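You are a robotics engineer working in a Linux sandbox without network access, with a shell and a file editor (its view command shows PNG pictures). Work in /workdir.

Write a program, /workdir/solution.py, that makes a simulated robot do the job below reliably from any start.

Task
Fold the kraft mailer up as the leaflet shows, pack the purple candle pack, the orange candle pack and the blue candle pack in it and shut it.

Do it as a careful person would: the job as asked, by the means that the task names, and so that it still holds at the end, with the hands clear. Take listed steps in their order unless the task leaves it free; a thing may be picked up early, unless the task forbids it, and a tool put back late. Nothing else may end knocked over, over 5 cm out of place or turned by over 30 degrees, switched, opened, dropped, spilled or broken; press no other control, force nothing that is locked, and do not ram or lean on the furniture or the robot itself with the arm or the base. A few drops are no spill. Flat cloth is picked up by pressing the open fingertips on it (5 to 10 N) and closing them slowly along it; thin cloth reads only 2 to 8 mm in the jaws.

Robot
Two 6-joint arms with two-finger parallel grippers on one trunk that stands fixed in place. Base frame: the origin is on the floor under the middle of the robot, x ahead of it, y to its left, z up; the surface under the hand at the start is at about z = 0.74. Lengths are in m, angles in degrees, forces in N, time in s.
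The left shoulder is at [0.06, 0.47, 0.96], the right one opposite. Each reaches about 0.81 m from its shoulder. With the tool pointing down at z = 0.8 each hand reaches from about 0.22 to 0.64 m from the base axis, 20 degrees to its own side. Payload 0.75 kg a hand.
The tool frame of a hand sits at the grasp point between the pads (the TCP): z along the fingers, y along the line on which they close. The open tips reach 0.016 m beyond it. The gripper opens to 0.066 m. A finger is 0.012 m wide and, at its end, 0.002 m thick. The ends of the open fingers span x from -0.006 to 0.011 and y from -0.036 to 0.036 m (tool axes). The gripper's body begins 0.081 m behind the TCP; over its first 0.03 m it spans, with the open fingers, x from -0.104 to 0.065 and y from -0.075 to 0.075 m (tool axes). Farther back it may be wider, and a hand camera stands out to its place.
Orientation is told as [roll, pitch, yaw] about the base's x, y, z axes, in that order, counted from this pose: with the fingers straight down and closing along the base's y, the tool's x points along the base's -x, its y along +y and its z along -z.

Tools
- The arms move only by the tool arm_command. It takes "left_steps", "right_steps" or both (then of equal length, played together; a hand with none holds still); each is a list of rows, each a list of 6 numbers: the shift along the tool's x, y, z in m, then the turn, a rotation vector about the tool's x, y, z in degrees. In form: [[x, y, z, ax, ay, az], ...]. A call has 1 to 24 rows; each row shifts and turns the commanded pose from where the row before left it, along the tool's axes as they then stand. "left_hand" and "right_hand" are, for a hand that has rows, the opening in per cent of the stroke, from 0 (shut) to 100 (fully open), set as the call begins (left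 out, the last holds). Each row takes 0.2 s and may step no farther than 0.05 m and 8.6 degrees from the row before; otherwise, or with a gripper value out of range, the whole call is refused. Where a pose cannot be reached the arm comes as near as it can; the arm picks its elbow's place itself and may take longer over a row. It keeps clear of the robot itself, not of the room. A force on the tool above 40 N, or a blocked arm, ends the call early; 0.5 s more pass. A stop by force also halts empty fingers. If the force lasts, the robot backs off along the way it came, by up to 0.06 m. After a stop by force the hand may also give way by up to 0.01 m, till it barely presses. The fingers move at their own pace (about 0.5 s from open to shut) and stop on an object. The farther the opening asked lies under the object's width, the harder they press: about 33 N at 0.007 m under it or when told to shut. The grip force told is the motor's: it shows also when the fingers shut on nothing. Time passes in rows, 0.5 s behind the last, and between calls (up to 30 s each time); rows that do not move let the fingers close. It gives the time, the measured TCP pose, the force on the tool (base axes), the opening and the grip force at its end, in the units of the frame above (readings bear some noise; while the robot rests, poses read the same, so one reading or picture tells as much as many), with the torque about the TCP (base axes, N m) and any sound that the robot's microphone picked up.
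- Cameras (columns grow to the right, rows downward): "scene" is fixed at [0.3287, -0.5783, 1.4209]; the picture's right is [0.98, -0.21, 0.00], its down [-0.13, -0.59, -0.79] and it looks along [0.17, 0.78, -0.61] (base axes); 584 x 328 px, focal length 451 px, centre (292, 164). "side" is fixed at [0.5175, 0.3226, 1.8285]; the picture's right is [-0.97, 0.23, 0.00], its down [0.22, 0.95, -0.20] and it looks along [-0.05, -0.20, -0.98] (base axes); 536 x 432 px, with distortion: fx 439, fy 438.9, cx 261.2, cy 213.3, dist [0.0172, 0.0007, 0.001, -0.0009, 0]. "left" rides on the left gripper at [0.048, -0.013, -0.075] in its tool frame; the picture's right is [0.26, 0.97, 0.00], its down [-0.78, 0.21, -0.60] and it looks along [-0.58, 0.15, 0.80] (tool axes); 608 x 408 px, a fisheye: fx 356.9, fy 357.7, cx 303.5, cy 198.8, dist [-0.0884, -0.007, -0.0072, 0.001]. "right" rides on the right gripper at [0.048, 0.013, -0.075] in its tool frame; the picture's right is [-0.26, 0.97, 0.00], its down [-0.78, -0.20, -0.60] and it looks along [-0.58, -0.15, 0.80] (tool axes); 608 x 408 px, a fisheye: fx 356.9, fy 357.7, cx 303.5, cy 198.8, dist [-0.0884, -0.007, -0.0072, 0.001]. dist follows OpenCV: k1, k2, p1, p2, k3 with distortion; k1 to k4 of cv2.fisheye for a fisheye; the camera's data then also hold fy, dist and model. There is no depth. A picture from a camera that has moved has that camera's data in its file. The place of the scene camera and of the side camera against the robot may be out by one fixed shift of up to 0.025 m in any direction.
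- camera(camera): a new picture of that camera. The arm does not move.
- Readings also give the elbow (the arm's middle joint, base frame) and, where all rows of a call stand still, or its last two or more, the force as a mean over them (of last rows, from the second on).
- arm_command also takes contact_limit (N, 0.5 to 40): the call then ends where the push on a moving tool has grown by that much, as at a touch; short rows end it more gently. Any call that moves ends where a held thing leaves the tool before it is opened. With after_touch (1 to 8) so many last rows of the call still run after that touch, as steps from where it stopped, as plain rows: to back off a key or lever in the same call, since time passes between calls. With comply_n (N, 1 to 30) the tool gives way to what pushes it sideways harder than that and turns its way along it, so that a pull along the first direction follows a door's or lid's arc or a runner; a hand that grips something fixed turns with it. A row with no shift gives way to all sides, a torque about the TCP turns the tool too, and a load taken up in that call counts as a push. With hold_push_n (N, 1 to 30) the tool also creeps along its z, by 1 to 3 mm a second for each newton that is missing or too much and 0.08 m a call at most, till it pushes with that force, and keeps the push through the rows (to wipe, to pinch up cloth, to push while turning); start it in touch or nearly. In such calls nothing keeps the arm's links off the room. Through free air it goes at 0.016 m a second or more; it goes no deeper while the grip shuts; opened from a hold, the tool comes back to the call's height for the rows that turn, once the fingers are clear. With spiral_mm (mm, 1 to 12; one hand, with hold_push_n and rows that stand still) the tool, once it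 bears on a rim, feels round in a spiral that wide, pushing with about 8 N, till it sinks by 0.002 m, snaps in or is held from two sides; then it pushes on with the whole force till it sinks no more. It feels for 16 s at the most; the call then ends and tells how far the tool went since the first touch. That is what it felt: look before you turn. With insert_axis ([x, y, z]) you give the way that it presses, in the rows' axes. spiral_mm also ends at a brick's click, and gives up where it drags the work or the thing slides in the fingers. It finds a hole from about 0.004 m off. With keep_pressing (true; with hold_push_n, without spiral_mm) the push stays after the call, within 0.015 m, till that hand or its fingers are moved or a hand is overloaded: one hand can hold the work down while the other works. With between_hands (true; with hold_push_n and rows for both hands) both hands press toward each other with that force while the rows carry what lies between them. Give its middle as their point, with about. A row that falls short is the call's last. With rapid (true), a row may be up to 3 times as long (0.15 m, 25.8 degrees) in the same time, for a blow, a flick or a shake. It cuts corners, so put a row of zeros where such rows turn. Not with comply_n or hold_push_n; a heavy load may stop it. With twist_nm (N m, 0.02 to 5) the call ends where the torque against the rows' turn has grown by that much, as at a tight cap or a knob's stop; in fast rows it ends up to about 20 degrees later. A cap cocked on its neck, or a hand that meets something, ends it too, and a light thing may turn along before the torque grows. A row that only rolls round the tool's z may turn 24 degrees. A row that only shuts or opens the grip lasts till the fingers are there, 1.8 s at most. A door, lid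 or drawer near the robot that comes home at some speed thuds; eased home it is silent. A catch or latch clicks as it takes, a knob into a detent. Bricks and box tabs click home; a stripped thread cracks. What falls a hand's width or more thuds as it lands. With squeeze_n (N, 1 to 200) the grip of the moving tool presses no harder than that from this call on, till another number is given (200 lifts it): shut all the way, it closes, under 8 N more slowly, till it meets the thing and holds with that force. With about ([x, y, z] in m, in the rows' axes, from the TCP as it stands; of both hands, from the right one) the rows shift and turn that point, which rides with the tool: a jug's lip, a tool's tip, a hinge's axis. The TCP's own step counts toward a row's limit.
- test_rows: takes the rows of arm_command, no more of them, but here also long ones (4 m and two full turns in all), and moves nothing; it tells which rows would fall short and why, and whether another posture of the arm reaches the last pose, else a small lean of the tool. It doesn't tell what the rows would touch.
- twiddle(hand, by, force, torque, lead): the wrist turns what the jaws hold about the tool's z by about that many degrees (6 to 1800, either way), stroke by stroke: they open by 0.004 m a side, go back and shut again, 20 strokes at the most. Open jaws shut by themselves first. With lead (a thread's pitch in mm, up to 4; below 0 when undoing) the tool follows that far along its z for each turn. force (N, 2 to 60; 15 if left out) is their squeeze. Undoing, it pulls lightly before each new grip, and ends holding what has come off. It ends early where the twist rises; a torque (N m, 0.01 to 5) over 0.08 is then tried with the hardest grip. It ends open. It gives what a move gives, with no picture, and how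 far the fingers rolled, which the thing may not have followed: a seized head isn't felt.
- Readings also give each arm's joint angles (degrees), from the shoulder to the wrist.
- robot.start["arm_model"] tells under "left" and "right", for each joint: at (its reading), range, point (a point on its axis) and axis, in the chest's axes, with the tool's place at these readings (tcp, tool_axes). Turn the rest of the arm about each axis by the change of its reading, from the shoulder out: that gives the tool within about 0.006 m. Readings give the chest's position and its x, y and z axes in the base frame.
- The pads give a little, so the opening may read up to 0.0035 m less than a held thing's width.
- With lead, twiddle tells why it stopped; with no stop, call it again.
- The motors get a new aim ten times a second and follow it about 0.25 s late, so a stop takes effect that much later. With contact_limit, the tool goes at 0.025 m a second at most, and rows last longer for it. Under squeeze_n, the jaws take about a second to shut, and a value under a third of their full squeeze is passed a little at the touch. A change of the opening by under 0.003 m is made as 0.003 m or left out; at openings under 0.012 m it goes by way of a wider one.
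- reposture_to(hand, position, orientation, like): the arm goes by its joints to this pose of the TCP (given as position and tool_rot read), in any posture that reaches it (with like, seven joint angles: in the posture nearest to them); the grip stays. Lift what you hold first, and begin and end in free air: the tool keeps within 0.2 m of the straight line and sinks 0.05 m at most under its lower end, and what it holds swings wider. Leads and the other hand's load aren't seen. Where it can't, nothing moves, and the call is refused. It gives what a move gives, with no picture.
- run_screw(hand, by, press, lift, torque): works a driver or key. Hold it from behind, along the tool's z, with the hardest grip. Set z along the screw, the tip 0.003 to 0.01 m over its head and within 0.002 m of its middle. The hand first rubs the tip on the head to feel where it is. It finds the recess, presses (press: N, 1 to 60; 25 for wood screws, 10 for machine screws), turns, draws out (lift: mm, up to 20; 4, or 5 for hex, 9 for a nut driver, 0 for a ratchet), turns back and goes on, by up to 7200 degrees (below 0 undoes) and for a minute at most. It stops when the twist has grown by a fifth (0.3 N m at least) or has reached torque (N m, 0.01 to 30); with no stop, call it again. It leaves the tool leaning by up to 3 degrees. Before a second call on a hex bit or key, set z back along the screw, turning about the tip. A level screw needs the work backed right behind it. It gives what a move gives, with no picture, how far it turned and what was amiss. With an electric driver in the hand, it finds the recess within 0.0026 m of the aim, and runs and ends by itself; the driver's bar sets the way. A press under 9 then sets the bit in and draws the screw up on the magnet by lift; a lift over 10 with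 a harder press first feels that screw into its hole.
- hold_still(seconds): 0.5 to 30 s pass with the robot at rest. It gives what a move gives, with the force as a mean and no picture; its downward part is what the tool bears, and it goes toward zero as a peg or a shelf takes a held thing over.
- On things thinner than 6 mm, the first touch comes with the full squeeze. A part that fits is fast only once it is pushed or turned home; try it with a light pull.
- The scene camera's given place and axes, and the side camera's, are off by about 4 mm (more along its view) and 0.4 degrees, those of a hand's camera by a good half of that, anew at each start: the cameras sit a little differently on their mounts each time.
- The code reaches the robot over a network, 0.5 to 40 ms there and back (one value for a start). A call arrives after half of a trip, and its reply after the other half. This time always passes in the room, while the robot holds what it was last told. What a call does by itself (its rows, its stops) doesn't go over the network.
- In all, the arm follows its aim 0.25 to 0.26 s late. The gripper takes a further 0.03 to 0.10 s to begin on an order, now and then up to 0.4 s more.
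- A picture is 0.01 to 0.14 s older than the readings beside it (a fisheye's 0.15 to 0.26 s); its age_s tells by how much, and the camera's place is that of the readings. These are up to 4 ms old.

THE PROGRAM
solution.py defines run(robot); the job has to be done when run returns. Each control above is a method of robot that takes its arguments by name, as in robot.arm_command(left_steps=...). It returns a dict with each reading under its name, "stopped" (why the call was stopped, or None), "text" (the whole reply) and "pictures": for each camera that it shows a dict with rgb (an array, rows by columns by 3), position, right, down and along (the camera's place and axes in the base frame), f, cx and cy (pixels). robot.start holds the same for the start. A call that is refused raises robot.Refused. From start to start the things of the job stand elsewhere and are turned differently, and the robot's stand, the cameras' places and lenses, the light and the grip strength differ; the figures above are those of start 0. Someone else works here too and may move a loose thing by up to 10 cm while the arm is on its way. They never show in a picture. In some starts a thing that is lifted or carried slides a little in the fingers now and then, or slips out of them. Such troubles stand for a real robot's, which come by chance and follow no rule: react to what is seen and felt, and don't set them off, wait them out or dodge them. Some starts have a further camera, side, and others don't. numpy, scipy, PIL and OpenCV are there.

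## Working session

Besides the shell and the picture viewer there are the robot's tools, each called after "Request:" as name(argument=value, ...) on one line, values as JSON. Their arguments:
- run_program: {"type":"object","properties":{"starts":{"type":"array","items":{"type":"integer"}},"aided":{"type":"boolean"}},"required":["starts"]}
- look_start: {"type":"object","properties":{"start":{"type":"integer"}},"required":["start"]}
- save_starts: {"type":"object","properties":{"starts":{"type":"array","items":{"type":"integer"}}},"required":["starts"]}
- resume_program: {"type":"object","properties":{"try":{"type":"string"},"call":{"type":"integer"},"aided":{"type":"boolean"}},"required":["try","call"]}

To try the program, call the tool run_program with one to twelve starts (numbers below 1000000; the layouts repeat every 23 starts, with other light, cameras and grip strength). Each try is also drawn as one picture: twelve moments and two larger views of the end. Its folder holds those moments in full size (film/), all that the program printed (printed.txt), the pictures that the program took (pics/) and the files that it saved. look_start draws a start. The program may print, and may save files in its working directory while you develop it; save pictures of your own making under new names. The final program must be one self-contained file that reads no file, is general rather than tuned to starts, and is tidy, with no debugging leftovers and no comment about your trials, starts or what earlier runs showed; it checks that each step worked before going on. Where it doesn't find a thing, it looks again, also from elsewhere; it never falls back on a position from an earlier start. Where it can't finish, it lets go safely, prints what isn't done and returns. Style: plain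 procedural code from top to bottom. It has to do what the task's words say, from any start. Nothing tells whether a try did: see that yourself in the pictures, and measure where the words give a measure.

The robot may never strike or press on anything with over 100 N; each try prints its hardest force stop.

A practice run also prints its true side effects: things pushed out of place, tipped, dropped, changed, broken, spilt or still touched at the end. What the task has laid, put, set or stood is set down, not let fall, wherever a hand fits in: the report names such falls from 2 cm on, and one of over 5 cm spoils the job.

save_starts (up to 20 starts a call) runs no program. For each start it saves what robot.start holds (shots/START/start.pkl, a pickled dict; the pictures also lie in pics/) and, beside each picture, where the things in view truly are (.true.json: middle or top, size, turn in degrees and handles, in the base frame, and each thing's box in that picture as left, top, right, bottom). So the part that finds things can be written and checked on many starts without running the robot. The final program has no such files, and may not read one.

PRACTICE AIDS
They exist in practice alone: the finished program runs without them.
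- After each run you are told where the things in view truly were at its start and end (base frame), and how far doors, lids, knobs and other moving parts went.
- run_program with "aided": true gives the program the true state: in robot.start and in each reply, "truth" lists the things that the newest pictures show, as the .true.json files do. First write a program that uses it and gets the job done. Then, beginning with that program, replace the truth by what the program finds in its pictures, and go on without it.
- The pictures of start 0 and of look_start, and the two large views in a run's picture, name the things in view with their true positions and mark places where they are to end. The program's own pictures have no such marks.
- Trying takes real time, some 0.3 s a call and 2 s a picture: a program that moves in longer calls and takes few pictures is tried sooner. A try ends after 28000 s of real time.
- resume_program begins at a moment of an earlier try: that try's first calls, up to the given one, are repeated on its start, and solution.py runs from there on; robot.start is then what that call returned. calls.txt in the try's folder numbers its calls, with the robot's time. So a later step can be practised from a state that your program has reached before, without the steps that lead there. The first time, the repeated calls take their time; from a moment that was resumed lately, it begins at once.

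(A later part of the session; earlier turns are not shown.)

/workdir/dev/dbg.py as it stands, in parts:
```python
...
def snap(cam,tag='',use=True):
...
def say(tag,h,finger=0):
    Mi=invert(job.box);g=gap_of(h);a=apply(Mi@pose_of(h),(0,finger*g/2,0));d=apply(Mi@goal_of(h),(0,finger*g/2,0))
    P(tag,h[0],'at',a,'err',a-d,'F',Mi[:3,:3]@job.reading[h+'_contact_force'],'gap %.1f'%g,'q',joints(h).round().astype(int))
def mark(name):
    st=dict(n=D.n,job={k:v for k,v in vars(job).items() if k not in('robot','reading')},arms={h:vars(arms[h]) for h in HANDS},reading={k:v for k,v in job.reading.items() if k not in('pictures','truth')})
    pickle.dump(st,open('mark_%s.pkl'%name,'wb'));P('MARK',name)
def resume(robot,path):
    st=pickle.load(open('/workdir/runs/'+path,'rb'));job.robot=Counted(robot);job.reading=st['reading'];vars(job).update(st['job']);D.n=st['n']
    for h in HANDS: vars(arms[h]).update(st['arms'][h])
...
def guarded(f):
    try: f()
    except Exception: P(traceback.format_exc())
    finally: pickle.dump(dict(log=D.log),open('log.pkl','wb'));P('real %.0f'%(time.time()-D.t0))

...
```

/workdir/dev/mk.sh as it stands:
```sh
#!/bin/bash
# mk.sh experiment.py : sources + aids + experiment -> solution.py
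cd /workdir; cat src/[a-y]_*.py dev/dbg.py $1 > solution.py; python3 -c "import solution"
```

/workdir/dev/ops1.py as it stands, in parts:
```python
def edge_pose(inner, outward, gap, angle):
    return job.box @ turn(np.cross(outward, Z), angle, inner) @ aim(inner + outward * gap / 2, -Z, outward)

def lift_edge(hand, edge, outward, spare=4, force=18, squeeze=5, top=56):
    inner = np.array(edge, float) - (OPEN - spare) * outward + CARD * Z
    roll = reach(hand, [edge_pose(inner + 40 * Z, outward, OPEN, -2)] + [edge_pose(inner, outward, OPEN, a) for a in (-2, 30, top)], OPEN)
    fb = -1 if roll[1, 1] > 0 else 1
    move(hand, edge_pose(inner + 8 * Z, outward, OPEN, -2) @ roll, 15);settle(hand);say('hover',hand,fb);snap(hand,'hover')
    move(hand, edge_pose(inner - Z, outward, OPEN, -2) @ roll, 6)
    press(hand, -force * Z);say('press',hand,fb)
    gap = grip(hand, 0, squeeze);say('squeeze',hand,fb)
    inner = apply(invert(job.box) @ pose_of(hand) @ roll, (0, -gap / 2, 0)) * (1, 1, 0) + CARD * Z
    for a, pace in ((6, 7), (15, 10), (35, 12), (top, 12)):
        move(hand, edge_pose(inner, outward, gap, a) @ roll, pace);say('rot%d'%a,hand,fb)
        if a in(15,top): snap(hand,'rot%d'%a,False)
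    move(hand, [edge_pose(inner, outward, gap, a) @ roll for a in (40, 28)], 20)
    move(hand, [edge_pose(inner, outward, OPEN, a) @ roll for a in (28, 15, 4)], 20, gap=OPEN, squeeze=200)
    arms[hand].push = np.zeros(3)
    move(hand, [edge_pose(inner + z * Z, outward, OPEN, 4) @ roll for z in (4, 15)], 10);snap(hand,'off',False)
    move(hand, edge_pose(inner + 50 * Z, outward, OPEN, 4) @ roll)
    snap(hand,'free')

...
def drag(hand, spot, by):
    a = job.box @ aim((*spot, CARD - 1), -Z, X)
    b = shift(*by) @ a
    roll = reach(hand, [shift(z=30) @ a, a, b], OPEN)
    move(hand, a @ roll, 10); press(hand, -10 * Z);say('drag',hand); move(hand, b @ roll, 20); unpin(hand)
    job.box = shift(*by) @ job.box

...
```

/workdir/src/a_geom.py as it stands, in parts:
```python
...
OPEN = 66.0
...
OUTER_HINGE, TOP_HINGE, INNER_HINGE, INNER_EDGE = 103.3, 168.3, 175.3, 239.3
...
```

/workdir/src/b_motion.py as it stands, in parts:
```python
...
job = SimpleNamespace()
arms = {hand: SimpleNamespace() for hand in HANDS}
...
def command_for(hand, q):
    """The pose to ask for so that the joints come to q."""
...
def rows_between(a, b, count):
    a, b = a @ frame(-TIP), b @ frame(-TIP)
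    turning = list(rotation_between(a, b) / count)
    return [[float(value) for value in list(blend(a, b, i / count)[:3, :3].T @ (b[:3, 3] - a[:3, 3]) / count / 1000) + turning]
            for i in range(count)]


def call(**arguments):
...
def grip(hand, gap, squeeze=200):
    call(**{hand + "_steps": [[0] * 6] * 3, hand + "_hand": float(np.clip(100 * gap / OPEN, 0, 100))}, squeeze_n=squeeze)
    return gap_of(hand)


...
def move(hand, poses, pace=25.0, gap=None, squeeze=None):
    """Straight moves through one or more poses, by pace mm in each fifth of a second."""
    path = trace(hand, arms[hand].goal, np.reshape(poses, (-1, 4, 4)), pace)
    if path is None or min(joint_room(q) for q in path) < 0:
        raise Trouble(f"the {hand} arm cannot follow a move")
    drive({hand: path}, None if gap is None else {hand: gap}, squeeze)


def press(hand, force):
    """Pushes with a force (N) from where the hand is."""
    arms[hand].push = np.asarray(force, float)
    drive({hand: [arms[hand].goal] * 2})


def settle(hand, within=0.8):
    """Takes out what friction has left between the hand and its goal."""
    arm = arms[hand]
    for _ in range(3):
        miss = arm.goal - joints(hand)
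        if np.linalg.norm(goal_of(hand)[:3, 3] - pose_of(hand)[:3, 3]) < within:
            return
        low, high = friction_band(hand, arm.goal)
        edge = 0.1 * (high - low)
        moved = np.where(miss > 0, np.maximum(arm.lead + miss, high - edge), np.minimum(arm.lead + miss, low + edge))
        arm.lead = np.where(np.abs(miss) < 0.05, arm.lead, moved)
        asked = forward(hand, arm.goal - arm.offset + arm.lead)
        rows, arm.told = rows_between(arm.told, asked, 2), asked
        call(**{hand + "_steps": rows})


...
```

```bash
cd /workdir && cat $(ls -d runs/* | tail -1)/out.txt | cut -c1-170
```

```text
#5 t8 drag l at [-71.1  -0.9   1.8] err [-1.1 -0.9 -0.2] F [ 1.7 -0.2 14.8] gap 65.7 q [-56  38  94   0  48 -95]
#8 t13 [0] dragged scene ([0.354, 0.185, 0.742], -67.0, 0) {}
#11 t17 drag l at [-73.2  -3.2   1.6] err [-3.2 -3.2 -0.4] F [-1.1 -0.2 11.2] gap 65.7 q [-39  24 122   0  34 -63]
#14 t19 [1] dragged scene ([0.367, 0.243, 0.742], -73.0, 0) {}
#17 t23 drag l at [-71.4  -1.4   1.2] err [-1.4 -1.4 -0.8] F [ 0.2  0.7 11.8] gap 66.0 q [-29  23 126   0  32 -46]
#20 t25 [2] dragged scene ([0.372, 0.26, 0.742], -74.0, 0) {}
#25 t31 hover l at [-87.2 183.5  11.8] err [-0.2 -0.5  0.8] F [-3.6 -6.6  0. ] gap 66.0 q [ -5  37  93  -2  49 -19]
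#26 t31 [3] hover left ([0.372, 0.26, 0.742], -74.0, 0) {}
#28 t33 press l at [-86.7 183.6   0.9] err [ 0.3 -0.4 -1.1] F [-1.7 -2.1 16.1] gap 66.0 q [ -5  39  93  -3  47 -18]
#29 t39 squeeze l at [-87.2 183.3   0.9] err [ 4.7 -0.7 -0.9] F [ 1.2 -0.3 15.8] gap 56.1 q [ -5  39  93  -3  47 -19]
#30 t40 rot6 l at [-87.8 183.5   1.2] err [-0.4  0.2 -1.9] F [-3.1 -3.8 16.7] gap 55.8 q [ -8  40  90   6  53 -29]
#31 t42 rot15 l at [-89.1 183.4   1.3] err [-0.9  0.1 -1.9] F [-1.4 -0.2 18.6] gap 54.1 q [-12  43  85  15  61 -37]
#32 t42 [4] rot15 left ([0.372, 0.26, 0.742], -74.0, 0) {'Lwi': 17}
#33 t44 rot35 l at [-89.2 183.6   2.1] err [-1.1  0.3 -1.6] F [-5.2 -4.3 20.9] gap 53.8 q [-19  51  72  28  80 -46]
#34 t46 rot56 l at [-88.9 183.4   3.5] err [-0.8  0.  -0.7] F [-5.2 -5.7 19.8] gap 53.1 q [-24  65  53  40 102 -47]
#35 t46 [5] rot56 left ([0.372, 0.26, 0.742], -74.0, 0) {'Lwi': 58}
#39 t50 [6] off left ([0.37, 0.259, 0.742], -74.0, 0) {'Lwi': 19}
#41 t51 [7] free left ([0.37, 0.259, 0.742], -74.0, 0) {'Lwi': 19}
#41 t51 MARK a
#41 t51 (np.float64(13.393577359908726), array([  20.6,   47.9,   86.3,  130.7,  -78.5, -143.4]))
#46 t59 3.6
#48 t61 [8] moved left ([0.38, 0.238, 0.742], -87.0, 0) {'Lwi': 44}
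#48 t61 MARK held
#51 t67 pin r at [ 77.8 -22.6   4.8] err [-2.2 -2.6  2.8] F [ 0.5  0.8 21.2] gap 0.0 q [ 57  66  48  41  37 116]
#53 t70 [9] 50 scene ([0.377, 0.239, 0.743], -86.0, 1) {'Lwi': 35, 'Rou': 2, 'Rfrea': 1, 'ba': 42, 'li': 8}
#55 t73 [10] 118 scene ([0.375, 0.24, 0.742], -85.0, 0) {'Lwi': 1, 'Rou': 1, 'Rfrea': 1, 'Rwi': -15, 'ba': 107}
#55 t73 pin r at [ 76.9 -23.8   5. ] err [-3.1 -3.8  3. ] F [ 3.1 -2.2 20. ] gap 0.0 q [ 57  66  48  41  37 116]
#57 t75 [11] unpinned scene ([0.377, 0.235, 0.745], -82.0, 2) {'Lwi': -3, 'Rwi': -1, 'Lou': 2, 'Rfrea': 1}
#59 t77 [12] 144 scene ([0.371, 0.233, 0.742], -87.0, 0) {'Lwi': 2, 'Rwi': -1, 'Lfrea': 1}
#60 t77 [13]  side ([0.371, 0.233, 0.742], -87.0, 0) {'Lwi': 2, 'Rwi': -1, 'Lfrea': 1}
#61 t77 [14]  right ([0.371, 0.233, 0.742], -87.0, 0) {'Lwi': 2, 'Rwi': -1, 'Lfrea': 1}
#61 t77 end l at [-135.   -32.5   75.6] err [ 1.5 -0.3  4.7] F [-0.1  3.7  5. ] gap 1.7 q [ 26  42 139 102 -82  55]
#61 t77 MARK swung
#61 t77 real 111
```

```bash
cd /workdir && python3 - <<'EOF'
s=open('dev/ops1.py').read()
old=s[s.index("    move(hand, [edge_pose(inner, outward, gap, a) @ roll for a in (40, 28)], 20)"):s.index("    snap(hand,'free')")]
s=s.replace(old,"""    move(hand, edge_pose(inner, outward, gap, 35) @ roll, 25)
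    move(hand, edge_pose(inner, outward, OPEN, 35) @ roll, 20, gap=OPEN, squeeze=200)
    move(hand, edge_pose(inner, outward, OPEN, 10) @ roll, 25)
    arms[hand].push = np.zeros(3)
    move(hand, [edge_pose(inner + z * Z, outward, OPEN, 10) @ roll for z in (4, 15)], 10);snap(hand,'off',False)
    move(hand, edge_pose(inner + 50 * Z, outward, OPEN, 10) @ roll)
""").replace("if a in(15,top)","if a in(top,)").replace(";snap(hand,'hover')","")
open('dev/ops1.py','w').write(s)
s=open('src/b_motion.py').read()
s=s.replace('[[0] * 6] * 3, hand','[[0] * 6] * 2, hand')
open('src/b_motion.py','w').write(s)
EOF
cat > dev/e5.py <<'EOF'

def run(robot):
    resume(robot,'026_start3/mark_a.pkl');guarded(go)
def go():
    h='left'
    lift_edge(h,(-INNER_EDGE,0,0),-X,spare=4,squeeze=5,top=60)
    lift_edge(h,(0,-109.5,0),-Y,spare=3,squeeze=5,top=60)
    lift_edge(h,(INNER_EDGE,0,0),X,spare=4,squeeze=5,top=60)
    snap('scene');snap('side')
    mark('b')
EOF
dev/mk.sh "dev/ops1.py dev/e5.py" && python3 dev/dry.py | cut -c1-150 | grep -E "rot60|Trou|repos|real|hover"
```

```text
#43 t54 hover l at [-177.3   -0.    11. ] err [-0. -0. -0.] F [-0.4  0.1 -5. ] gap 66.0 q [  0  13 142  -5  25 -12]
#50 t64 rot60 l at [-180.3   -0.     3. ] err [0. 0. 0.] F [-0.4  0.1 -5. ] gap 60.0 q [-33  41 113  35  80 -73]
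#51 t64 [0] rot60 left [] {}
#60 t73 hover l at [  0.  -46.5  11. ] err [ 0. -0.  0.] F [-0.4  0.1 -5. ] gap 66.0 q [-46  21 126   3  32  25]
#67 t82 rot60 l at [ -0.  -49.5   3. ] err [ 0. -0.  0.] F [-0.4  0.1 -5. ] gap 60.0 q [-23  51  89 -33  94  66]
#68 t82 [3] rot60 left [] {}
#77 t92 hover l at [177.3   0.   11. ] err [-0. -0.  0.] F [-0.4  0.1 -5. ] gap 66.0 q [-48  56  56   1  70 -65]
#84 t101 rot60 l at [180.3   0.    3. ] err [0. 0. 0.] F [-0.4  0.1 -5. ] gap 60.0 q [ -35   42  111 -124   41   64]
#85 t101 [6] rot60 left [] {}
#94 t107 real 2
```

Request:
resume_program(try="026_start3", call=41, aided=true)

```text
start 3: the program ran to its end; ended at 87 s after 27 calls; force stops 1, the hardest at 40 N; side effects: none; picture: runs/027_start3/film.png
truly, at the start (base frame, m): kraft mailer middle [0.362, 0.038, 0.741], turned -51.0 degrees; candle pack middle [0.321, -0.263, 0.787], turned -179.0 degrees; kraft mailer inside top [0.365, 0.041, 0.743], turned -51.0 degrees; candle pack middle [0.322, -0.327, 0.787], turned -179.0 degrees; candle pack middle [0.324, -0.391, 0.787], turned -179.0 degrees; kraft mailer front wall middle [0.295, -0.016, 0.741], turned to 0.0 degrees (shut 90.0, open 0.0); order rack middle [0.322, -0.327, 0.756], turned -179.0 degrees; kraft mailer left front ear middle [0.218, 0.08, 0.741], turned to -0.0 degrees (shut 90.0, open 0.0); kraft mailer right front ear middle [0.374, -0.112, 0.741], turned to -0.0 degrees (shut 90.0, open 0.0); kraft mailer left outer wall middle [0.277, 0.144, 0.741], turned to -0.0 degrees (shut 90.0, open 0.0); red t-shirt middle [0.67, -0.457, 0.767], its own corners (two of the hem, then the upper outer ends) [[0.644, -0.534, 0.745], [0.567, -0.38, 0.745], [0.695, -0.393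, 0.745], [0.683, -0.478, 0.745]], the middle of its top edge [0.697, -0.39, 0.746], 19% lying open; kraft mailer right outer wall middle [0.448, -0.067, 0.741], turned to -0.0 degrees (shut 90.0, open 0.0); kraft mailer back wall middle [0.43, 0.093, 0.741], turned to -0.0 degrees (shut 90.0, open 0.0); kraft mailer left wall top middle [0.254, 0.171, 0.741], turned to -0.0 degrees (shut 90.0, open 0.0); plastic tray middle [0.65, -0.47, 0.758], turned -90.0 degrees; kraft mailer left back ear middle [0.35, 0.188, 0.741], turned to 0.0 degrees (shut 90.0, open 0.0)
truly, at the end (base frame, m): kraft mailer middle [0.37, 0.266, 0.742], turned -72.0 degrees; candle pack middle [0.321, -0.263, 0.787], turned -179.0 degrees; kraft mailer inside top [0.373, 0.267, 0.743], turned -72.0 degrees; candle pack middle [0.322, -0.327, 0.787], turned -179.0 degrees; candle pack middle [0.324, -0.391, 0.787], turned -179.0 degrees; kraft mailer front wall middle [0.287, 0.24, 0.742], turned to 0.1 degrees (shut 90.0, open 0.0); kraft mailer left front ear middle [0.251, 0.358, 0.742], turned to 0.0 degrees (shut 90.0, open 0.0); kraft mailer right front ear middle [0.326, 0.122, 0.742], turned to 0.2 degrees (shut 90.0, open 0.0); kraft mailer left outer wall middle [0.328, 0.396, 0.742], turned to 0.0 degrees (shut 90.0, open 0.0); kraft mailer right outer wall middle [0.411, 0.137, 0.742], turned to 0.0 degrees (shut 90.0, open 0.0); kraft mailer back wall middle [0.452, 0.293, 0.741], turned to -0.0 degrees (shut 90.0, open 0.0); kraft mailer left wall top middle [0.318, 0.43, 0.742], turned to -0.1 degrees (shut 90.0, open 0.0); kraft mailer right wall top middle [0.422, 0.102, 0.742], turned to 0.0 degrees (shut 90.0, open 0.0); kraft mailer left back ear middle [0.413, 0.41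, 0.742], turned to 0.1 degrees (shut 90.0, open 0.0); kraft mailer right back ear middle [0.488, 0.174, 0.742], turned to 0.0 degrees (shut 90.0, open 0.0); kraft mailer left inner wall middle [0.307, 0.464, 0.742], turned to 0.1 degrees (shut 90.0, open 0.0)
truly, parts that move: kraft mailer front wall turns from 90 (shut) to 0 (open) degrees: 0 at the start, 0 to 0.1 on the way, 0.1 at the end; kraft mailer left front ear turns from 90 (shut) to 0 (open) degrees: -0 at the start, -0 to -0 on the way, 0 at the end; kraft mailer right front ear turns from 90 (shut) to 0 (open) degrees: -0 at the start, -0 to 0.2 on the way, 0.2 at the end; kraft mailer left outer wall turns from 90 (shut) to 0 (open) degrees: -0 at the start, -0 to -0 on the way, 0 at the end; kraft mailer right outer wall turns from 90 (shut) to 0 (open) degrees: -0 at the start, -0 to -0 on the way, 0 at the end; kraft mailer back wall turns from 90 (shut) to 0 (open) degrees: -0 at the start, -0 to -0 on the way, -0 at the end; kraft mailer left wall top turns from 90 (shut) to 0 (open) degrees: -0 at the start, -0.2 to 1.5 on the way, -0.1 at the end; kraft mailer left back ear turns from 90 (shut) to 0 (open) degrees: 0 at the start, 0 to 0.1 on the way, 0.1 at the end
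```

```bash
cd /workdir && ls -d runs/* | tail -1; cat $(ls -d runs/* | tail -1)/out.txt | cut -c1-170
```

```text
runs/027_start3
#46 t58 hover l at [-176.5    1.8   13.3] err [0.8 1.8 2.3] F [ 0.9 -4.9  0.8] gap 66.0 q [  0  12 142  -5  25 -12]
#48 t59 press l at [-178.7   -2.4    0.8] err [-1.2 -2.4 -1.2] F [-0.1  2.8  7.9] gap 65.7 q [  0  15 142  -5  22 -12]
#49 t65 squeeze l at [-182.1   -3.1    0.6] err [ 0.6 -3.1 -1.2] F [ 1.3  0.6 10.1] gap 55.1 q [ -1  15 142  -5  22 -12]
#50 t67 rot6 l at [-183.9   -5.6    2.3] err [-1.3 -2.6 -0.7] F [-2.4 -2.5  6. ] gap 54.1 q [ -7  15 141  12  27 -34]
#51 t68 rot15 l at [-189.4   -7.5    1.5] err [-0.3 -4.4 -3.4] F [-1.6 -1.9  4.8] gap 40.6 q [-14  17 138  22  35 -50]
#52 t70 rot35 l at [-199.9   -8.     9.2] err [-0.9 -5.  -5.6] F [-4.  -4.4  2.8] gap 13.9 q [-25  26 128  31  55 -66]
#53 t72 rot60 l at [-196.3   -7.8   19.6] err [-0.3 -4.8 -7.3] F [-5.2 -4.2  6. ] gap 0.0 q [-34  41 115  34  78 -74]
#54 t72 [0] rot60 left ([0.368, 0.268, 0.741], -72.0, 0) {'Lwi': 19}
#59 t77 [1] off left ([0.37, 0.265, 0.742], -72.0, 0) {'Lwi': 19}
#61 t78 [2] free left ([0.37, 0.265, 0.742], -72.0, 0) {'Lwi': 19}
#66 t85 hover l at [  2.7 -45.2  12.7] err [2.7 1.3 1.7] F [ 3.3  0.7 -4.6] gap 66.0 q [-46  21 126   3  32  24]
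#68 t86   !! arm_command stopped in row 2 (left hand): the force on the tool passed its limit at 40 N (the readings are from after the stop); the commanded pose is now th
#68 t87 Traceback (most recent call last):
  File "solution.py", line 604, in guarded
    try: f()
         ~^^
  File "solution.py", line 659, in go
    lift_edge(h,(0,-109.5,0),-Y,spare=3,squeeze=5,top=60)
    ~~~~~~~~~^^^^^^^^^^^^^^^^^^^^^^^^^^^^^^^^^^^^^^^^^^^^
  File "solution.py", line 620, in lift_edge
    press(hand, -force * Z);say('press',hand,fb)
    ~~~~~^^^^^^^^^^^^^^^^^^
  File "solution.py", line 417, in press
    drive({hand: [arms[hand].goal] * 2})
    ~~~~~^^^^^^^^^^^^^^^^^^^^^^^^^^^^^^^
  File "solution.py", line 379, in drive
    call(**{hand + "_steps": rows[hand][first:first + 24] for hand in rows}, **options)
    ~~~~^^^^^^^^^^^^^^^^^^^^^^^^^^^^^^^^^^^^^^^^^^^^^^^^^^^^^^^^^^^^^^^^^^^^^^^^^^^^^^^
  File "solution.py", line 362, in call
    raise Trouble("the arm was stopped: " + job.reading["stopped"])
<run_path>.Trouble: the arm was stopped: stopped in row 2 (left hand): the force on the tool passed its limit at 40 N (the readings are from after the stop); the commande

#68 t87 real 106
```

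```bash
cd /workdir && python3 - <<'EOF'
s=open('src/b_motion.py').read()
old=s[s.index("def press(hand, force):"):s.index("def settle(")]
s=s.replace(old,'''def press(hand, force):
    """Presses down with a force (N) from where the hand is."""
    arm = arms[hand]
    wanted = 0.8 * force
    for _ in range(3):
        rows = []
        for push in np.linspace(-arm.push[2], wanted, 2 + int(abs(wanted + arm.push[2]) / 4))[1:]:
            arm.push = -push * Z
            asked = command_for(hand, arm.goal)
            rows, arm.told = rows + rows_between(arm.told, asked, 1), asked
        call(**{hand + "_steps": rows})
        missing = force - job.reading[hand + "_contact_force"][2]
        if abs(missing) < 0.15 * force:
            return
        wanted = np.clip(wanted + 0.8 * missing, 0.3 * force, 2 * force)


''')
open('src/b_motion.py','w').write(s)
s=open('dev/ops1.py').read()
s=s.replace("press(hand, -force * Z)","press(hand, force)").replace("press(hand, -10 * Z)","press(hand, 12)").replace("force=18, squeeze=5","force=22, squeeze=4").replace("say('press',hand,fb)","say('press %.0f'%arms[hand].push[2],hand,fb)")
open('dev/ops1.py','w').write(s)
EOF
cat > dev/e5.py <<'EOF'

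def run(robot):
    resume(robot,'026_start3/mark_a.pkl');guarded(go)
def go():
    h='left'
    lift_edge(h,(-INNER_EDGE,0,0),-X,spare=4,top=60)
    lift_edge(h,(0,-109.5,0),-Y,spare=3,top=60)
    lift_edge(h,(INNER_EDGE,0,0),X,spare=1,top=60)
    snap('scene');snap('side')
    mark('b')
EOF
dev/mk.sh "dev/ops1.py dev/e5.py" && python3 dev/dry.py | cut -c1-150 | grep -E "Trou|repos|real"
```

```text
#100 t117 real 2
```

Request:
resume_program(try="026_start3", call=41, aided=true)

```text
start 3: the program ran to its end; ended at 139 s after 64 calls; force stops 0; side effects: none; picture: runs/028_start3/film.png
truly, at the start (base frame, m): kraft mailer middle [0.362, 0.038, 0.741], turned -51.0 degrees; candle pack middle [0.321, -0.263, 0.787], turned -179.0 degrees; kraft mailer inside top [0.365, 0.041, 0.743], turned -51.0 degrees; candle pack middle [0.322, -0.327, 0.787], turned -179.0 degrees; candle pack middle [0.324, -0.391, 0.787], turned -179.0 degrees; kraft mailer front wall middle [0.295, -0.016, 0.741], turned to 0.0 degrees (shut 90.0, open 0.0); order rack middle [0.322, -0.327, 0.756], turned -179.0 degrees; kraft mailer left front ear middle [0.218, 0.08, 0.741], turned to -0.0 degrees (shut 90.0, open 0.0); kraft mailer right front ear middle [0.374, -0.112, 0.741], turned to -0.0 degrees (shut 90.0, open 0.0); kraft mailer left outer wall middle [0.277, 0.144, 0.741], turned to -0.0 degrees (shut 90.0, open 0.0); red t-shirt middle [0.67, -0.457, 0.767], its own corners (two of the hem, then the upper outer ends) [[0.644, -0.534, 0.745], [0.567, -0.38, 0.745], [0.695, -0.393, 0.745], [0.683, -0.478, 0.745]], the middle of its top edge [0.697, -0.39, 0.746], 19% lying open; kraft mailer right outer wall middle [0.448, -0.067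, 0.741], turned to -0.0 degrees (shut 90.0, open 0.0); kraft mailer back wall middle [0.43, 0.093, 0.741], turned to -0.0 degrees (shut 90.0, open 0.0); kraft mailer left wall top middle [0.254, 0.171, 0.741], turned to -0.0 degrees (shut 90.0, open 0.0); plastic tray middle [0.65, -0.47, 0.758], turned -90.0 degrees; kraft mailer left back ear middle [0.35, 0.188, 0.741], turned to 0.0 degrees (shut 90.0, open 0.0)
truly, at the end (base frame, m): kraft mailer middle [0.35, 0.275, 0.742], turned -74.0 degrees; candle pack middle [0.321, -0.263, 0.787], turned -179.0 degrees; kraft mailer inside top [0.354, 0.276, 0.743], turned -74.0 degrees; candle pack middle [0.322, -0.327, 0.787], turned -179.0 degrees; candle pack middle [0.324, -0.391, 0.787], turned -179.0 degrees; kraft mailer right inner wall middle [0.407, 0.076, 0.742], turned to 0.2 degrees (shut 90.0, open 0.0); kraft mailer right wall top middle [0.398, 0.11, 0.742], turned to -0.2 degrees (shut 90.0, open 0.0); kraft mailer right outer wall middle [0.388, 0.144, 0.742], turned to 0.0 degrees (shut 90.0, open 0.0); kraft mailer right back ear middle [0.466, 0.18, 0.742], turned to 0.0 degrees (shut 90.0, open 0.0); kraft mailer right front ear middle [0.303, 0.132, 0.742], turned to 0.2 degrees (shut 90.0, open 0.0); kraft mailer right lid wing middle [0.547, 0.211, 0.742], turned to 0.0 degrees (shut 90.0, open 0.0); order rack middle [0.322, -0.327, 0.756], turned -179.0 degrees; kraft mailer back wall middle [0.433, 0.299, 0.742], turned to 0.0 degrees (shut 90.0, open 0.0); kraft mailer front wall middle [0.267, 0.251, 0.742], turned to 0.0 degrees (shut 90.0, open 0.0); kraft mailer lid middle [0.514, 0.323, 0.742], turned to -0.0 degrees (shut 90.0, open 0.0); kraft mailer tuck flap middle [0.592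, 0.345, 0.742], turned to 0.1 degrees (shut 90.0, open 0.0)
truly, parts that move: kraft mailer front wall turns from 90 (shut) to 0 (open) degrees: 0 at the start, 0 to 0 on the way, 0 at the end; kraft mailer left front ear turns from 90 (shut) to 0 (open) degrees: -0 at the start, -0 to 0.1 on the way, 0.1 at the end; kraft mailer right front ear turns from 90 (shut) to 0 (open) degrees: -0 at the start, -0 to 0.2 on the way, 0.2 at the end; kraft mailer left outer wall turns from 90 (shut) to 0 (open) degrees: -0 at the start, -0 to 0.1 on the way, 0 at the end; kraft mailer right outer wall turns from 90 (shut) to 0 (open) degrees: -0 at the start, -0 to -0 on the way, 0 at the end; kraft mailer back wall turns from 90 (shut) to 0 (open) degrees: -0 at the start, -0 to -0 on the way, 0 at the end; kraft mailer left wall top turns from 90 (shut) to 0 (open) degrees: -0 at the start, -0.3 to -0 on the way, 0 at the end; kraft mailer left back ear turns from 90 (shut) to 0 (open) degrees: 0 at the start, 0 to 0.1 on the way, 0.1 at the end
```

```bash
cd /workdir && ls -d runs/* | tail -1; cat $(ls -d runs/* | tail -1)/out.txt | cut -c1-170
```

```text
runs/028_start3
#46 t58 hover l at [-177.4    3.    13.4] err [-0.1  3.   2.4] F [-2.5 -3.   0.3] gap 66.0 q [  0  12 142  -4  25 -12]
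#50 t62 press -30 l at [-177.7   -2.3    0.3] err [-0.2 -2.3 -1.7] F [-2.1  0.2 22.5] gap 65.7 q [  0  15 142  -5  22 -12]
#51 t68 squeeze l at [-178.7   -2.5    0.6] err [ 3.2 -2.5 -1.3] F [ 3.5  1.  21.3] gap 56.8 q [ -1  15 142  -5  22 -12]
#52 t70 rot6 l at [-182.7   -3.8    0.9] err [ 3.1 -1.3 -2.8] F [ 2.3 -0.  13. ] gap 42.6 q [ -8  15 140  11  27 -35]
#53 t71 rot15 l at [-193.2   -8.8    1.3] err [ 0.9 -6.3 -5.8] F [-0.2 -2.   6.3] gap 24.8 q [-14  18 138  22  35 -50]
#54 t73 rot35 l at [-201.8  -10.8    9.1] err [ -0.2  -8.4 -10. ] F [-4.5 -2.8  3.3] gap 0.7 q [-25  27 128  30  54 -66]
#55 t75 rot60 l at [-190.9   -9.6   18.3] err [ 1.8 -7.2 -9. ] F [-7.5 -8.6 21.2] gap 0.7 q [-34  42 114  33  79 -74]
#56 t75 [0] rot60 left ([0.359, 0.277, 0.741], -73.0, 0) {'Lwi': 19}
#61 t80 [1] off left ([0.362, 0.273, 0.742], -73.0, 0) {'Lwi': 19}
#63 t81 [2] free left ([0.362, 0.273, 0.742], -73.0, 0) {'Lwi': 19}
#68 t88 hover l at [ -1.2 -45.4  12.3] err [-1.2  1.1  1.3] F [-4.3 -3.1  0.3] gap 66.0 q [-45  19 129   4  31  24]
#70 t91 press -18 l at [ -0.  -45.5   3.4] err [-0.   1.2  1.5] F [ 0.1  0.9 20.8] gap 65.7 q [-45  21 129   3  29  24]
#71 t96 squeeze l at [  0.4 -60.2   2.2] err [ 0.4 -5.6  0.5] F [ 0.3 -4.8 21.4] gap 49.8 q [-46  21 129   3  30  24]
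#72 t98 rot6 l at [ -2.1 -70.    1.2] err [-2.5  1.  -2.9] F [-0.4  0.4  7.5] gap 28.1 q [-41  22 126  -9  35  39]
#73 t100 rot15 l at [ -6.1 -83.    2. ] err [-6.5 -2.3 -6.5] F [-3.3 -4.3  2.5] gap 7.3 q [-37  25 122 -17  44  50]
#74 t101 rot35 l at [ -7.2 -83.1   8.7] err [-7.6 -2.5 -8.6] F [-4.  -4.6  3.1] gap 0.0 q [-28  34 111 -26  64  63]
#75 t103 rot60 l at [ -4.9 -74.5  20.1] err [-5.3 -1.8 -4.5] F [ -7.8 -10.3  17.1] gap 0.0 q [-22  49  95 -32  90  67]
#76 t103 [3] rot60 left ([0.347, 0.273, 0.742], -73.0, 0) {}
#81 t108 [4] off left ([0.354, 0.272, 0.742], -73.0, 0) {}
#83 t109 [5] free left ([0.354, 0.272, 0.742], -73.0, 0) {}
#88 t117 hover l at [174.6  -0.3  11.4] err [-0.1 -0.3  0.4] F [-7.4 -4.   1.5] gap 65.3 q [-48  51  65   1  65 -66]
#90 t119 press -18 l at [175.7   0.8   4.1] err [0.8 0.8 2.1] F [-4.3 -0.  22.3] gap 64.7 q [-48  52  65   1  64 -66]
#91 t125 squeeze l at [190.7  -0.3   2.4] err [ 6.2 -0.3  0.8] F [-0.3  0.4 16.4] gap 45.5 q [-49  52  65   1  64 -66]
#92 t126 rot6 l at [189.9  -1.8   1.7] err [-7.9 -1.4 -2.1] F [ 1.6  1.5 14.4] gap 31.4 q [-47  47  74  -3  54 -62]
#93 t128 rot15 l at [195.9  -1.1   2. ] err [-10.3  -0.7  -5.1] F [ 0.6  1.6 11.9] gap 13.5 q [-45  43  85 -10  41 -55]
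#94 t130 rot35 l at [200.2  -3.1   2.5] err [ -9.1  -2.7 -13.6] F [8.2 4.1 1.4] gap 0.0 q [-41  38 103 -60  20  -4]
#95 t132 rot60 l at [195.2  -5.8  18.1] err [-6.9 -5.5 -4.6] F [-7.5 -5.8 33.8] gap 0.0 q [ -35   41  115 -126   41   67]
#96 t132 [6] rot60 left ([0.352, 0.271, 0.741], -74.0, 0) {}
#101 t138 [7] off left ([0.35, 0.275, 0.742], -74.0, 0) {}
#103 t139 [8] free left ([0.35, 0.275, 0.742], -74.0, 0) {}
#104 t139 [9]  scene ([0.35, 0.275, 0.742], -74.0, 0) {}
#105 t139 [10]  side ([0.35, 0.275, 0.742], -74.0, 0) {}
#105 t139 MARK b
#105 t139 real 117
```

```bash
cd /workdir/runs && for r in 011 012 013; do echo "== $r"; sed -n '7,60p' ${r}_start3/solution.py | cut -c1-220; cut -c1-140 ${r}_start3/out.txt | head -40; done
```

```text
== 011
LO=(.002,-.034,.018)
def sc(M,tip,tilt,az=90): return tool(M,tip,lean(tilt,az),lean(tilt+90,az),LO)
X=75
def arc(a,r,x=X): return (x,-54-r*np.cos(np.radians(a)),1+r*np.sin(np.radians(a)))
def go(b,M):
    pin=lambda z:tool(M,(-75,-30,z),lean(14,-20),(1,0,0))
    b.sync('left',pin(120));b.sync('right',sc(M,(X,-125,100),5))
    b.move(left=pin(20),right=sc(M,(X,-123,20),5),left_hand=0)
    b.move(left=pin(2),step=.006)
    b.F['left']=np.array([0,0,-14.]);b.move(left=pin(3),step=.006);b.say('pin','left')
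    for tilt,f in((5,1),(0,1)):
        b.move(right=[sc(M,(X,-123,20),tilt),sc(M,(X,-123,5),tilt)],step=.006)
        b.F['right']=np.array([0,0,-f]);b.move(right=sc(M,(X,-123,0),tilt),step=.003);b.say('touch','right',tip=LO)
        for y in(-119,-116,-114):
            b.move(right=sc(M,(X,y,0),tilt),step=.003);b.say('in','right',tip=LO)
        b.snap('right','in');b.F['right']*=0
        for a,r in((3,60),(6,60),(12,60),(20,60),(30,60),(40,59)):
            b.move(right=sc(M,arc(a,r),tilt),step=.003);b.say('rise','right',tip=LO);r=b.snap('right','rise')
        if angles(r['truth']).get('front wall',0)>5: break
    else: return
    b.snap('side','held')
    for top in(45,70,90,105):
        b.move(right=[sc(M,arc(a,54),tilt) for a in range(40,top+1,5)]);b.say('fold %d'%top,'right',tip=LO);b.snap('right','held')
        b.move(right=[sc(M,arc(a,54),tilt) for a in range(top,20,-5)]);b.snap('right','free')
    b.r.hold_still(seconds=10);b.snap('side','later');b.snap('scene','later')
sync left [ 0.37 -1.55 -0.13 -0.08 -0.12  0.15] [[-0.23, -1.87, -0.72, -0.21, -0.1, -0.3], [0.23, -0.73, 0.02, -0.03, 0.03, 0.34]] 2.7
sync right [ 0.13 -0.51 -1.01  0.04 -0.15  0.34] [[-0.23, -2.08, -0.72, -0.19, 0.0, -0.33], [0.23, -0.75, 0.02, -0.03, 0.08, 0.34]] 4.6
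#5 pin l at [-77.  -29.2   2.4] err [-2.   0.8 -0.6] F [ 5.1 -1.5 13. ] gap 0.0 q [-58  32 108  -7  27  88]
#7 touch r at [  75.3 -124.8   -0. ] err [ 0.3 -1.8 -0. ] F [0.5 1.5 2.8] gap 0.066 q [ 55  39  92  -2  45 107]
#8 in r at [  76.2 -122.1   -0.3] err [ 1.2 -3.1 -0.3] F [ 0.7 -9.   2.8] gap 0.066 q [ 55  40  91  -2  45 107]
#9 in r at [  75.8 -121.1   -0.8] err [ 0.8 -5.1 -0.8] F [  2.3 -12.6   3.5] gap 0.066 q [ 55  40  90  -2  46 107]
#10 in r at [  76.2 -120.4   -1.2] err [ 1.2 -6.4 -1.2] F [  2.5 -13.2   4. ] gap 0.066 q [ 55  40  89  -2  47 107]
#11 in right ([0.362, 0.038, 0.741], -51.0, 0) {}
#12 rise r at [  76.4 -119.6    1.2] err [ 1.4 -5.7 -2.9] F [ 0.5 -3.  -6.9] gap 0.066 q [ 55  40  89  -2  47 107]
#13 rise right ([0.363, 0.039, 0.741], -50.0, 0) {'fw': 2}
#14 rise r at [  75.7 -115.4    7.9] err [ 0.7 -1.7  0.6] F [-0.8 -1.2 -5.2] gap 0.066 q [ 55  40  88  -2  48 107]
#15 rise right ([0.363, 0.039, 0.741], -50.0, 0) {'fw': 1}
#16 rise r at [  75.8 -114.6   13. ] err [ 0.8 -1.9 -0.5] F [ 0.5 -1.6 -4.5] gap 0.066 q [ 55  39  88  -2  48 107]
#17 rise right ([0.363, 0.039, 0.741], -50.0, 0) {'fw': 1}
#18 rise r at [  75.2 -111.7   22.1] err [ 0.2 -1.3  0.6] F [ 0.3  0.4 -5. ] gap 0.066 q [ 55  38  87  -2  50 107]
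#19 rise right ([0.363, 0.039, 0.741], -50.0, 0) {'fw': 1}
#20 rise r at [  74.4 -107.4   31.6] err [-0.6 -1.4  0.6] F [-0.4 -1.1 -4.2] gap 0.066 q [ 55  38  86  -2  52 107]
#21 rise right ([0.363, 0.039, 0.741], -50.0, 0) {'fw': 1}
#22 rise r at [  75.  -101.1   39.7] err [ 0.  -1.9  0.7] F [ 1.5 -8.  -0.9] gap 0.066 q [ 54  38  84  -2  53 106]
#23 rise right ([0.363, 0.039, 0.741], -50.0, 0) {'fw': 1}
#25 touch r at [  75.8 -124.1    1.2] err [ 0.8 -1.1  1.2] F [ 2.4 -1.7  5.9] gap 0.0657 q [ 54  42  86   0  52 105]
#26 in r at [  75.4 -121.     1.5] err [ 0.4 -2.   1.5] F [  3.7 -12.4   6. ] gap 0.0657 q [ 54  43  84   0  53 105]
#27 in r at [  75.1 -119.     2.1] err [ 0.1 -3.   2.1] F [  2.4 -12.1   5. ] gap 0.0657 q [ 54  43  84   0  54 105]
#28 in r at [  74.6 -116.6    1.8] err [-0.4 -2.6  1.8] F [  2.  -11.8   5.2] gap 0.0657 q [ 54  43  83   0  54 105]
#29 in right ([0.363, 0.04, 0.741], -50.0, 0) {}
#30 rise r at [  74.3 -112.9    6.9] err [-0.7  1.   2.7] F [-0.5  4.4 -4.3] gap 0.066 q [ 54  43  83   0  54 105]
#31 rise right ([0.363, 0.04, 0.741], -50.0, 0) {}
#32 rise r at [  74.6 -114.1    8.7] err [-0.4 -0.4  1.4] F [ 0.3  0.  -5.1] gap 0.066 q [ 54  43  83   0  54 105]
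#33 rise right ([0.363, 0.04, 0.741], -50.0, 0) {}
#34 rise r at [  75.  -114.2   14.2] err [-0.  -1.5  0.7] F [ 0.4 -1.5 -4.6] gap 0.066 q [ 54  42  83   0  55 105]
#35 rise right ([0.363, 0.04, 0.741], -50.0, 0) {}
#36 rise r at [  74.3 -111.7   22.6] err [-0.7 -1.3  1.1] F [-0.2 -0.2 -4.7] gap 0.066 q [ 54  42  82   0  57 105]
#37 rise right ([0.363, 0.04, 0.741], -50.0, 0) {}
#38 rise r at [  74.8 -107.4   31. ] err [-0.2 -1.5 -0. ] F [-1.  -1.5 -5.4] gap 0.066 q [ 54  41  80   0  58 105]
#39 rise right ([0.363, 0.04, 0.741], -50.0, 0) {}
#40 rise r at [ 75.4 -99.4  41.2] err [ 0.4 -0.2  2.3] F [  3.1 -11.4   1.5] gap 0.066 q [ 54  41  78   0  61 104]
#41 rise right ([0.363, 0.04, 0.741], -50.0, 0) {}
== 012
def pz(M,x,y,z,a,g,s=1):
    return tool(M,(x,y,z),lean(a,0),s*lean(a+90,0),(.002,-s*g/2000,.018))
def go(b,M):
    h='right'
    b.sync(h,pz(M,91,-81,100,-2,62))
    for top in(20,35,55):
        Mn=getattr(b,'Mnow',M);b.M=Mn
        b.move(right=pz(Mn,91,-81,20,-2,62),right_hand=62/.66)
        b.move(right=pz(Mn,91,-81,2,-2,62),step=.006)
        b.F[h]=np.array([0,0,-12.]);b.move(right=pz(Mn,91,-81,3,-2,62),step=.006);b.say('press',h,tip=(.002,-.031,.018));b.snap(h,'press')
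        b.grip(right=0,squeeze_n=8);g=b.last['right_finger_gap']*1000;B=(.002,-g/2000,.018);b.say('squeeze',h,tip=B);b.snap(h,'sq')
        x=(np.linalg.inv(Mn)@b.pose(h)@np.r_[B,1])[0]*1000
        for a in (3,10,top):
            b.move(right=pz(Mn,x,-81,3,a,g),ang=3);b.say('rot',h,tip=B);r=b.snap(h,'rot%d'%a)
        b.snap('scene')
        b.grip(right=100);b.F[h]*=0;b.move(right=pz(Mn,x,-81,70,top,g));b.snap(h,'free');b.snap('side','free')
        b.move(right=pz(Mn,91,-81,70,-2,62))
sync right [ 0.18 -0.56 -0.85  0.12 -0.2  -0.19] [[-0.23, -2.11, -0.7, -0.09, 0.06, -0.34], [0.23, -0.76, 0.04, 0.04, 0.15, 0.33]] 3.1
#4 press r at [ 92.2 -83.4   0.8] err [ 1.2 -2.4 -2.2] F [ 1.4  1.1 10. ] gap 0.062 q [  48   41   88    2   51 -173]
#5 press right ([0.362, 0.038, 0.742], -51.0, 0) {}
#6 squeeze r at [ 93.6 -84.2   0.7] err [-0.7 -3.2 -2.2] F [ 0.6 -1.3 10. ] gap 0.0554 q [  48   41   88    3   51 -173]
#7 sq right ([0.362, 0.037, 0.742], -51.0, 0) {}
#8 rot r at [ 93.5 -83.9   0.8] err [-0.1 -2.9 -2.2] F [ 2.1 -8.1 12. ] gap 0.0554 q [  50   41   87   -4   53 -166]
#9 rot3 right ([0.363, 0.037, 0.742], -51.0, 0) {'rfe': 6}
#10 rot r at [ 93.5 -83.7   1.3] err [-0.1 -2.7 -1.7] F [ 2.9 -6.  12.7] gap 0.0551 q [  53   42   85  -11   56 -159]
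#11 rot10 right ([0.363, 0.037, 0.742], -51.0, 0) {'rfe': 14}
#12 rot r at [ 93.9 -83.3   1.5] err [ 0.4 -2.3 -1.5] F [ 2.6 -7.8 13. ] gap 0.0535 q [  58   45   81  -21   63 -150]
#13 rot20 right ([0.363, 0.037, 0.742], -51.0, 0) {'rfe': 24}
#14  scene ([0.363, 0.037, 0.742], -51.0, 0) {'rfe': 24}
== 013
def pz(M,x,y,z,a,g,s=-1):
    return tool(M,(x,y,z),lean(a,0),s*lean(a+90,0),(.002,-s*g/2000,.018))
def go(b,M):
    h='right'
    b.sync(h,pz(M,91,-81,100,-2,62))
    def press(x,g,a=-2):
        b.move(right=pz(b.M,x,-81,20,a,g),right_hand=g/.66)
        b.move(right=pz(b.M,x,-81,2,a,g),step=.006)
        b.F[h]=np.array([0,0,-10.]);b.move(right=pz(b.M,x,-81,3,a,g),step=.006);b.say('press',h,tip=(.002,g/2000,.018))
    def free(x,a,g,g2):
        b.grip(right=g2/.66);b.F[h]*=0;b.move(right=T(b.pose(h)[:3,3]-.06*b.pose(h)[:3,2],b.pose(h)[:3,:3]));b.snap(h,'free');b.snap('side','free');b.M=b.Mnow
        b.move(right=pz(b.M,x,-81,80,-2,62))
    for top in(45,):
        press(91,62)
        b.grip(right=0,squeeze_n=8);g=b.last['right_finger_gap']*1000;B=(.002,g/2000,.018);b.say('squeeze',h,tip=B)
        x=(np.linalg.inv(b.M)@b.pose(h)@np.r_[B,1])[0]*1000
        for a in (10,30,top):
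            b.move(right=pz(b.M,x,-81,3,a,g),ang=3);b.say('rot',h,tip=B);r=b.snap(h,'rot%d'%a)
        free(x,top,g,66)
    for top,g1 in((0,30),(0,12),(20,12),(40,12)):
        press(93,64,0)
        for g in np.linspace(64,g1,8)[1:]:
            b.move(right=pz(b.M,93,-81,3,0,g),right_hand=g/.66,squeeze_n=20)
        b.say('closed',h,tip=(.002,g/2000,.018));b.snap(h,'closed')
        if top: b.move(right=pz(b.M,93,-81,3,top,g),ang=4);b.snap(h,'over')
        b.snap('scene')
        b.move(right=pz(b.M,93,-81,3,0,g),ang=4);b.F[h]*=0
        b.move(right=pz(b.M,93,-81,8,0,g),ang=4)
        free(93,0,g,66)
    b.r.hold_still(seconds=20);b.snap('side','later')
sync right [-0.03 -0.41 -1.17  0.02 -0.04 -0.05] [[-0.23, -2.17, -0.74, -0.1, -0.04, -0.33], [0.23, -0.76, 0.0, 0.01, 0.06, 0.34]] 1.5
#4 press r at [ 92.  -83.    0.6] err [ 1.  -2.  -2.4] F [-0.2  3.5  7.4] gap 0.062 q [48 42 86  3 52  7]
#5 squeeze r at [ 93.9 -83.3   0.8] err [-0.4 -2.3 -2. ] F [-0.1 -2.7  7.5] gap 0.0554 q [48 42 86  3 52  7]
#6 rot r at [ 94.3 -82.8   1.1] err [ 0.4 -1.8 -1.9] F [ 2.2 -8.6 11.5] gap 0.0538 q [ 53  43  83 -11  57  21]
#7 rot10 right ([0.363, 0.037, 0.742], -51.0, 0) {'rfe': 13}
   !! None ['the right forearm leant on something, up to 5 N']
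#8 rot r at [ 94.5 -83.7  -2.1] err [ 0.6 -2.7 -5.1] F [ 3.5 -7.2  7.6] gap 0.0353 q [ 61  49  75 -28  71  36]
#9 rot30 right ([0.363, 0.034, 0.742], -51.0, 0) {'rfe': 5}
#10 rot r at [ 94.4 -89.3  -9.6] err [  0.5  -8.3 -12.6] F [ 5.  -9.6  4. ] gap 0.0 q [ 66  57  67 -38  84  41]
#11 rot45 right ([0.363, 0.028, 0.742], -50.0, 0) {'rfe': 5}
#14 free right ([0.346, 0.054, 0.742], -50.0, 0) {'rfe': 5}
#15 free side ([0.346, 0.054, 0.742], -50.0, 0) {'rfe': 5}
   !! stopped in row 1 (right hand): the force on the tool passed its limit at 42 N (the readings are from after the stop); the commanded po
#19 press r at [123.2 -74.5   4.2] err [0. 0. 0.] F [ 1.9 -4.   2.9] gap 0.065 q [ 66  54  71 -44  81  44]
#26 closed r at [127.2 -75.5   3.8] err [34.2  5.5  0.8] F [  6.1 -10.5   6.9] gap 0.03 q [ 66  55  70 -40  78  43]
#27 closed right ([0.349, 0.05, 0.742], -47.0, 0) {}
#28  scene ([0.349, 0.05, 0.742], -47.0, 0) {}
#33 free right ([0.347, 0.057, 0.742], -49.0, 0) {'rfe': 4}
#34 free side ([0.347, 0.057, 0.742], -49.0, 0) {'rfe': 4}
#38 press r at [115.5 -64.5   3.1] err [22.5 16.5  0.1] F [-15.2   3.7  33.6] gap 0.0634 q [ 66  54  71 -45  76  44]
#45 closed r at [128.  -63.6   2.5] err [35.  17.4 -0.5] F [ -1.6 -14.5  34.7] gap 0.0092 q [ 67  57  68 -45  77  45]
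#46 closed right ([0.361, 0.046, 0.742], -46.0, 0) {}
#47  scene ([0.361, 0.046, 0.742], -46.0, 0) {}
#52 free right ([0.377, 0.053, 0.742], -49.0, 0) {'rfe': 6, 'row': 1, 'lfe': 1}
#53 free side ([0.377, 0.053, 0.742], -49.0, 0) {'rfe': 6, 'row': 1, 'lfe': 1}
#57 press r at [151.3 -64.8   2.9] err [58.3 16.2 -0.1] F [-11.    2.   24.3] gap 0.062 q [ 62  57  69 -53  78  46]
#64 closed r at [165.4 -66.    3.9] err [72.4 15.   0.9] F [ -0.2 -15.2  31.4] gap 0.0122 q [ 62  61  66 -53  79  46]
#65 closed right ([0.389, 0.038, 0.742], -47.0, 0) {'lfe': 1}
   !! stopped in row 2 (right hand): the force on the tool passed its limit at 40 N (the readings are from after the stop); the commanded po
#67 over right ([0.392, 0.04, 0.742], -47.0, 0) {'rfe': 2, 'lfe': 1}
#68  scene ([0.392, 0.04, 0.742], -47.0, 0) {'rfe': 2, 'lfe': 1}
#73 free right ([0.369, 0.071, 0.742], -56.0, 0) {'rfe': 4, 'lfe': 1}
#74 free side ([0.369, 0.071, 0.742], -56.0, 0) {'rfe': 4, 'lfe': 1}
#78 press r at [ 92.1 -83.6   6.1] err [-0.9 -2.6  3.1] F [0.2 0.8 3.4] gap 0.0657 q [51 44 80  1 56 17]
#85 closed r at [ 96.  -85.1   1.3] err [ 3.  -4.1 -1.7] F [  4.7 -11.    2.2] gap 0.0132 q [54 46 77  0 57 20]
#86 closed right ([0.363, 0.1, 0.742], -61.0, 0) {'lfe': 1}
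#88 over right ([0.363, 0.1, 0.742], -61.0, 0) {'lfe': 1}
#89  scene ([0.363, 0.1, 0.742], -61.0, 0) {'lfe': 1}
#94 free right ([0.363, 0.1, 0.742], -61.0, 0) {'rfe': 4, 'lfe': 1}
#95 free side ([0.363, 0.1, 0.742], -61.0, 0) {'rfe': 4, 'lfe': 1}
```

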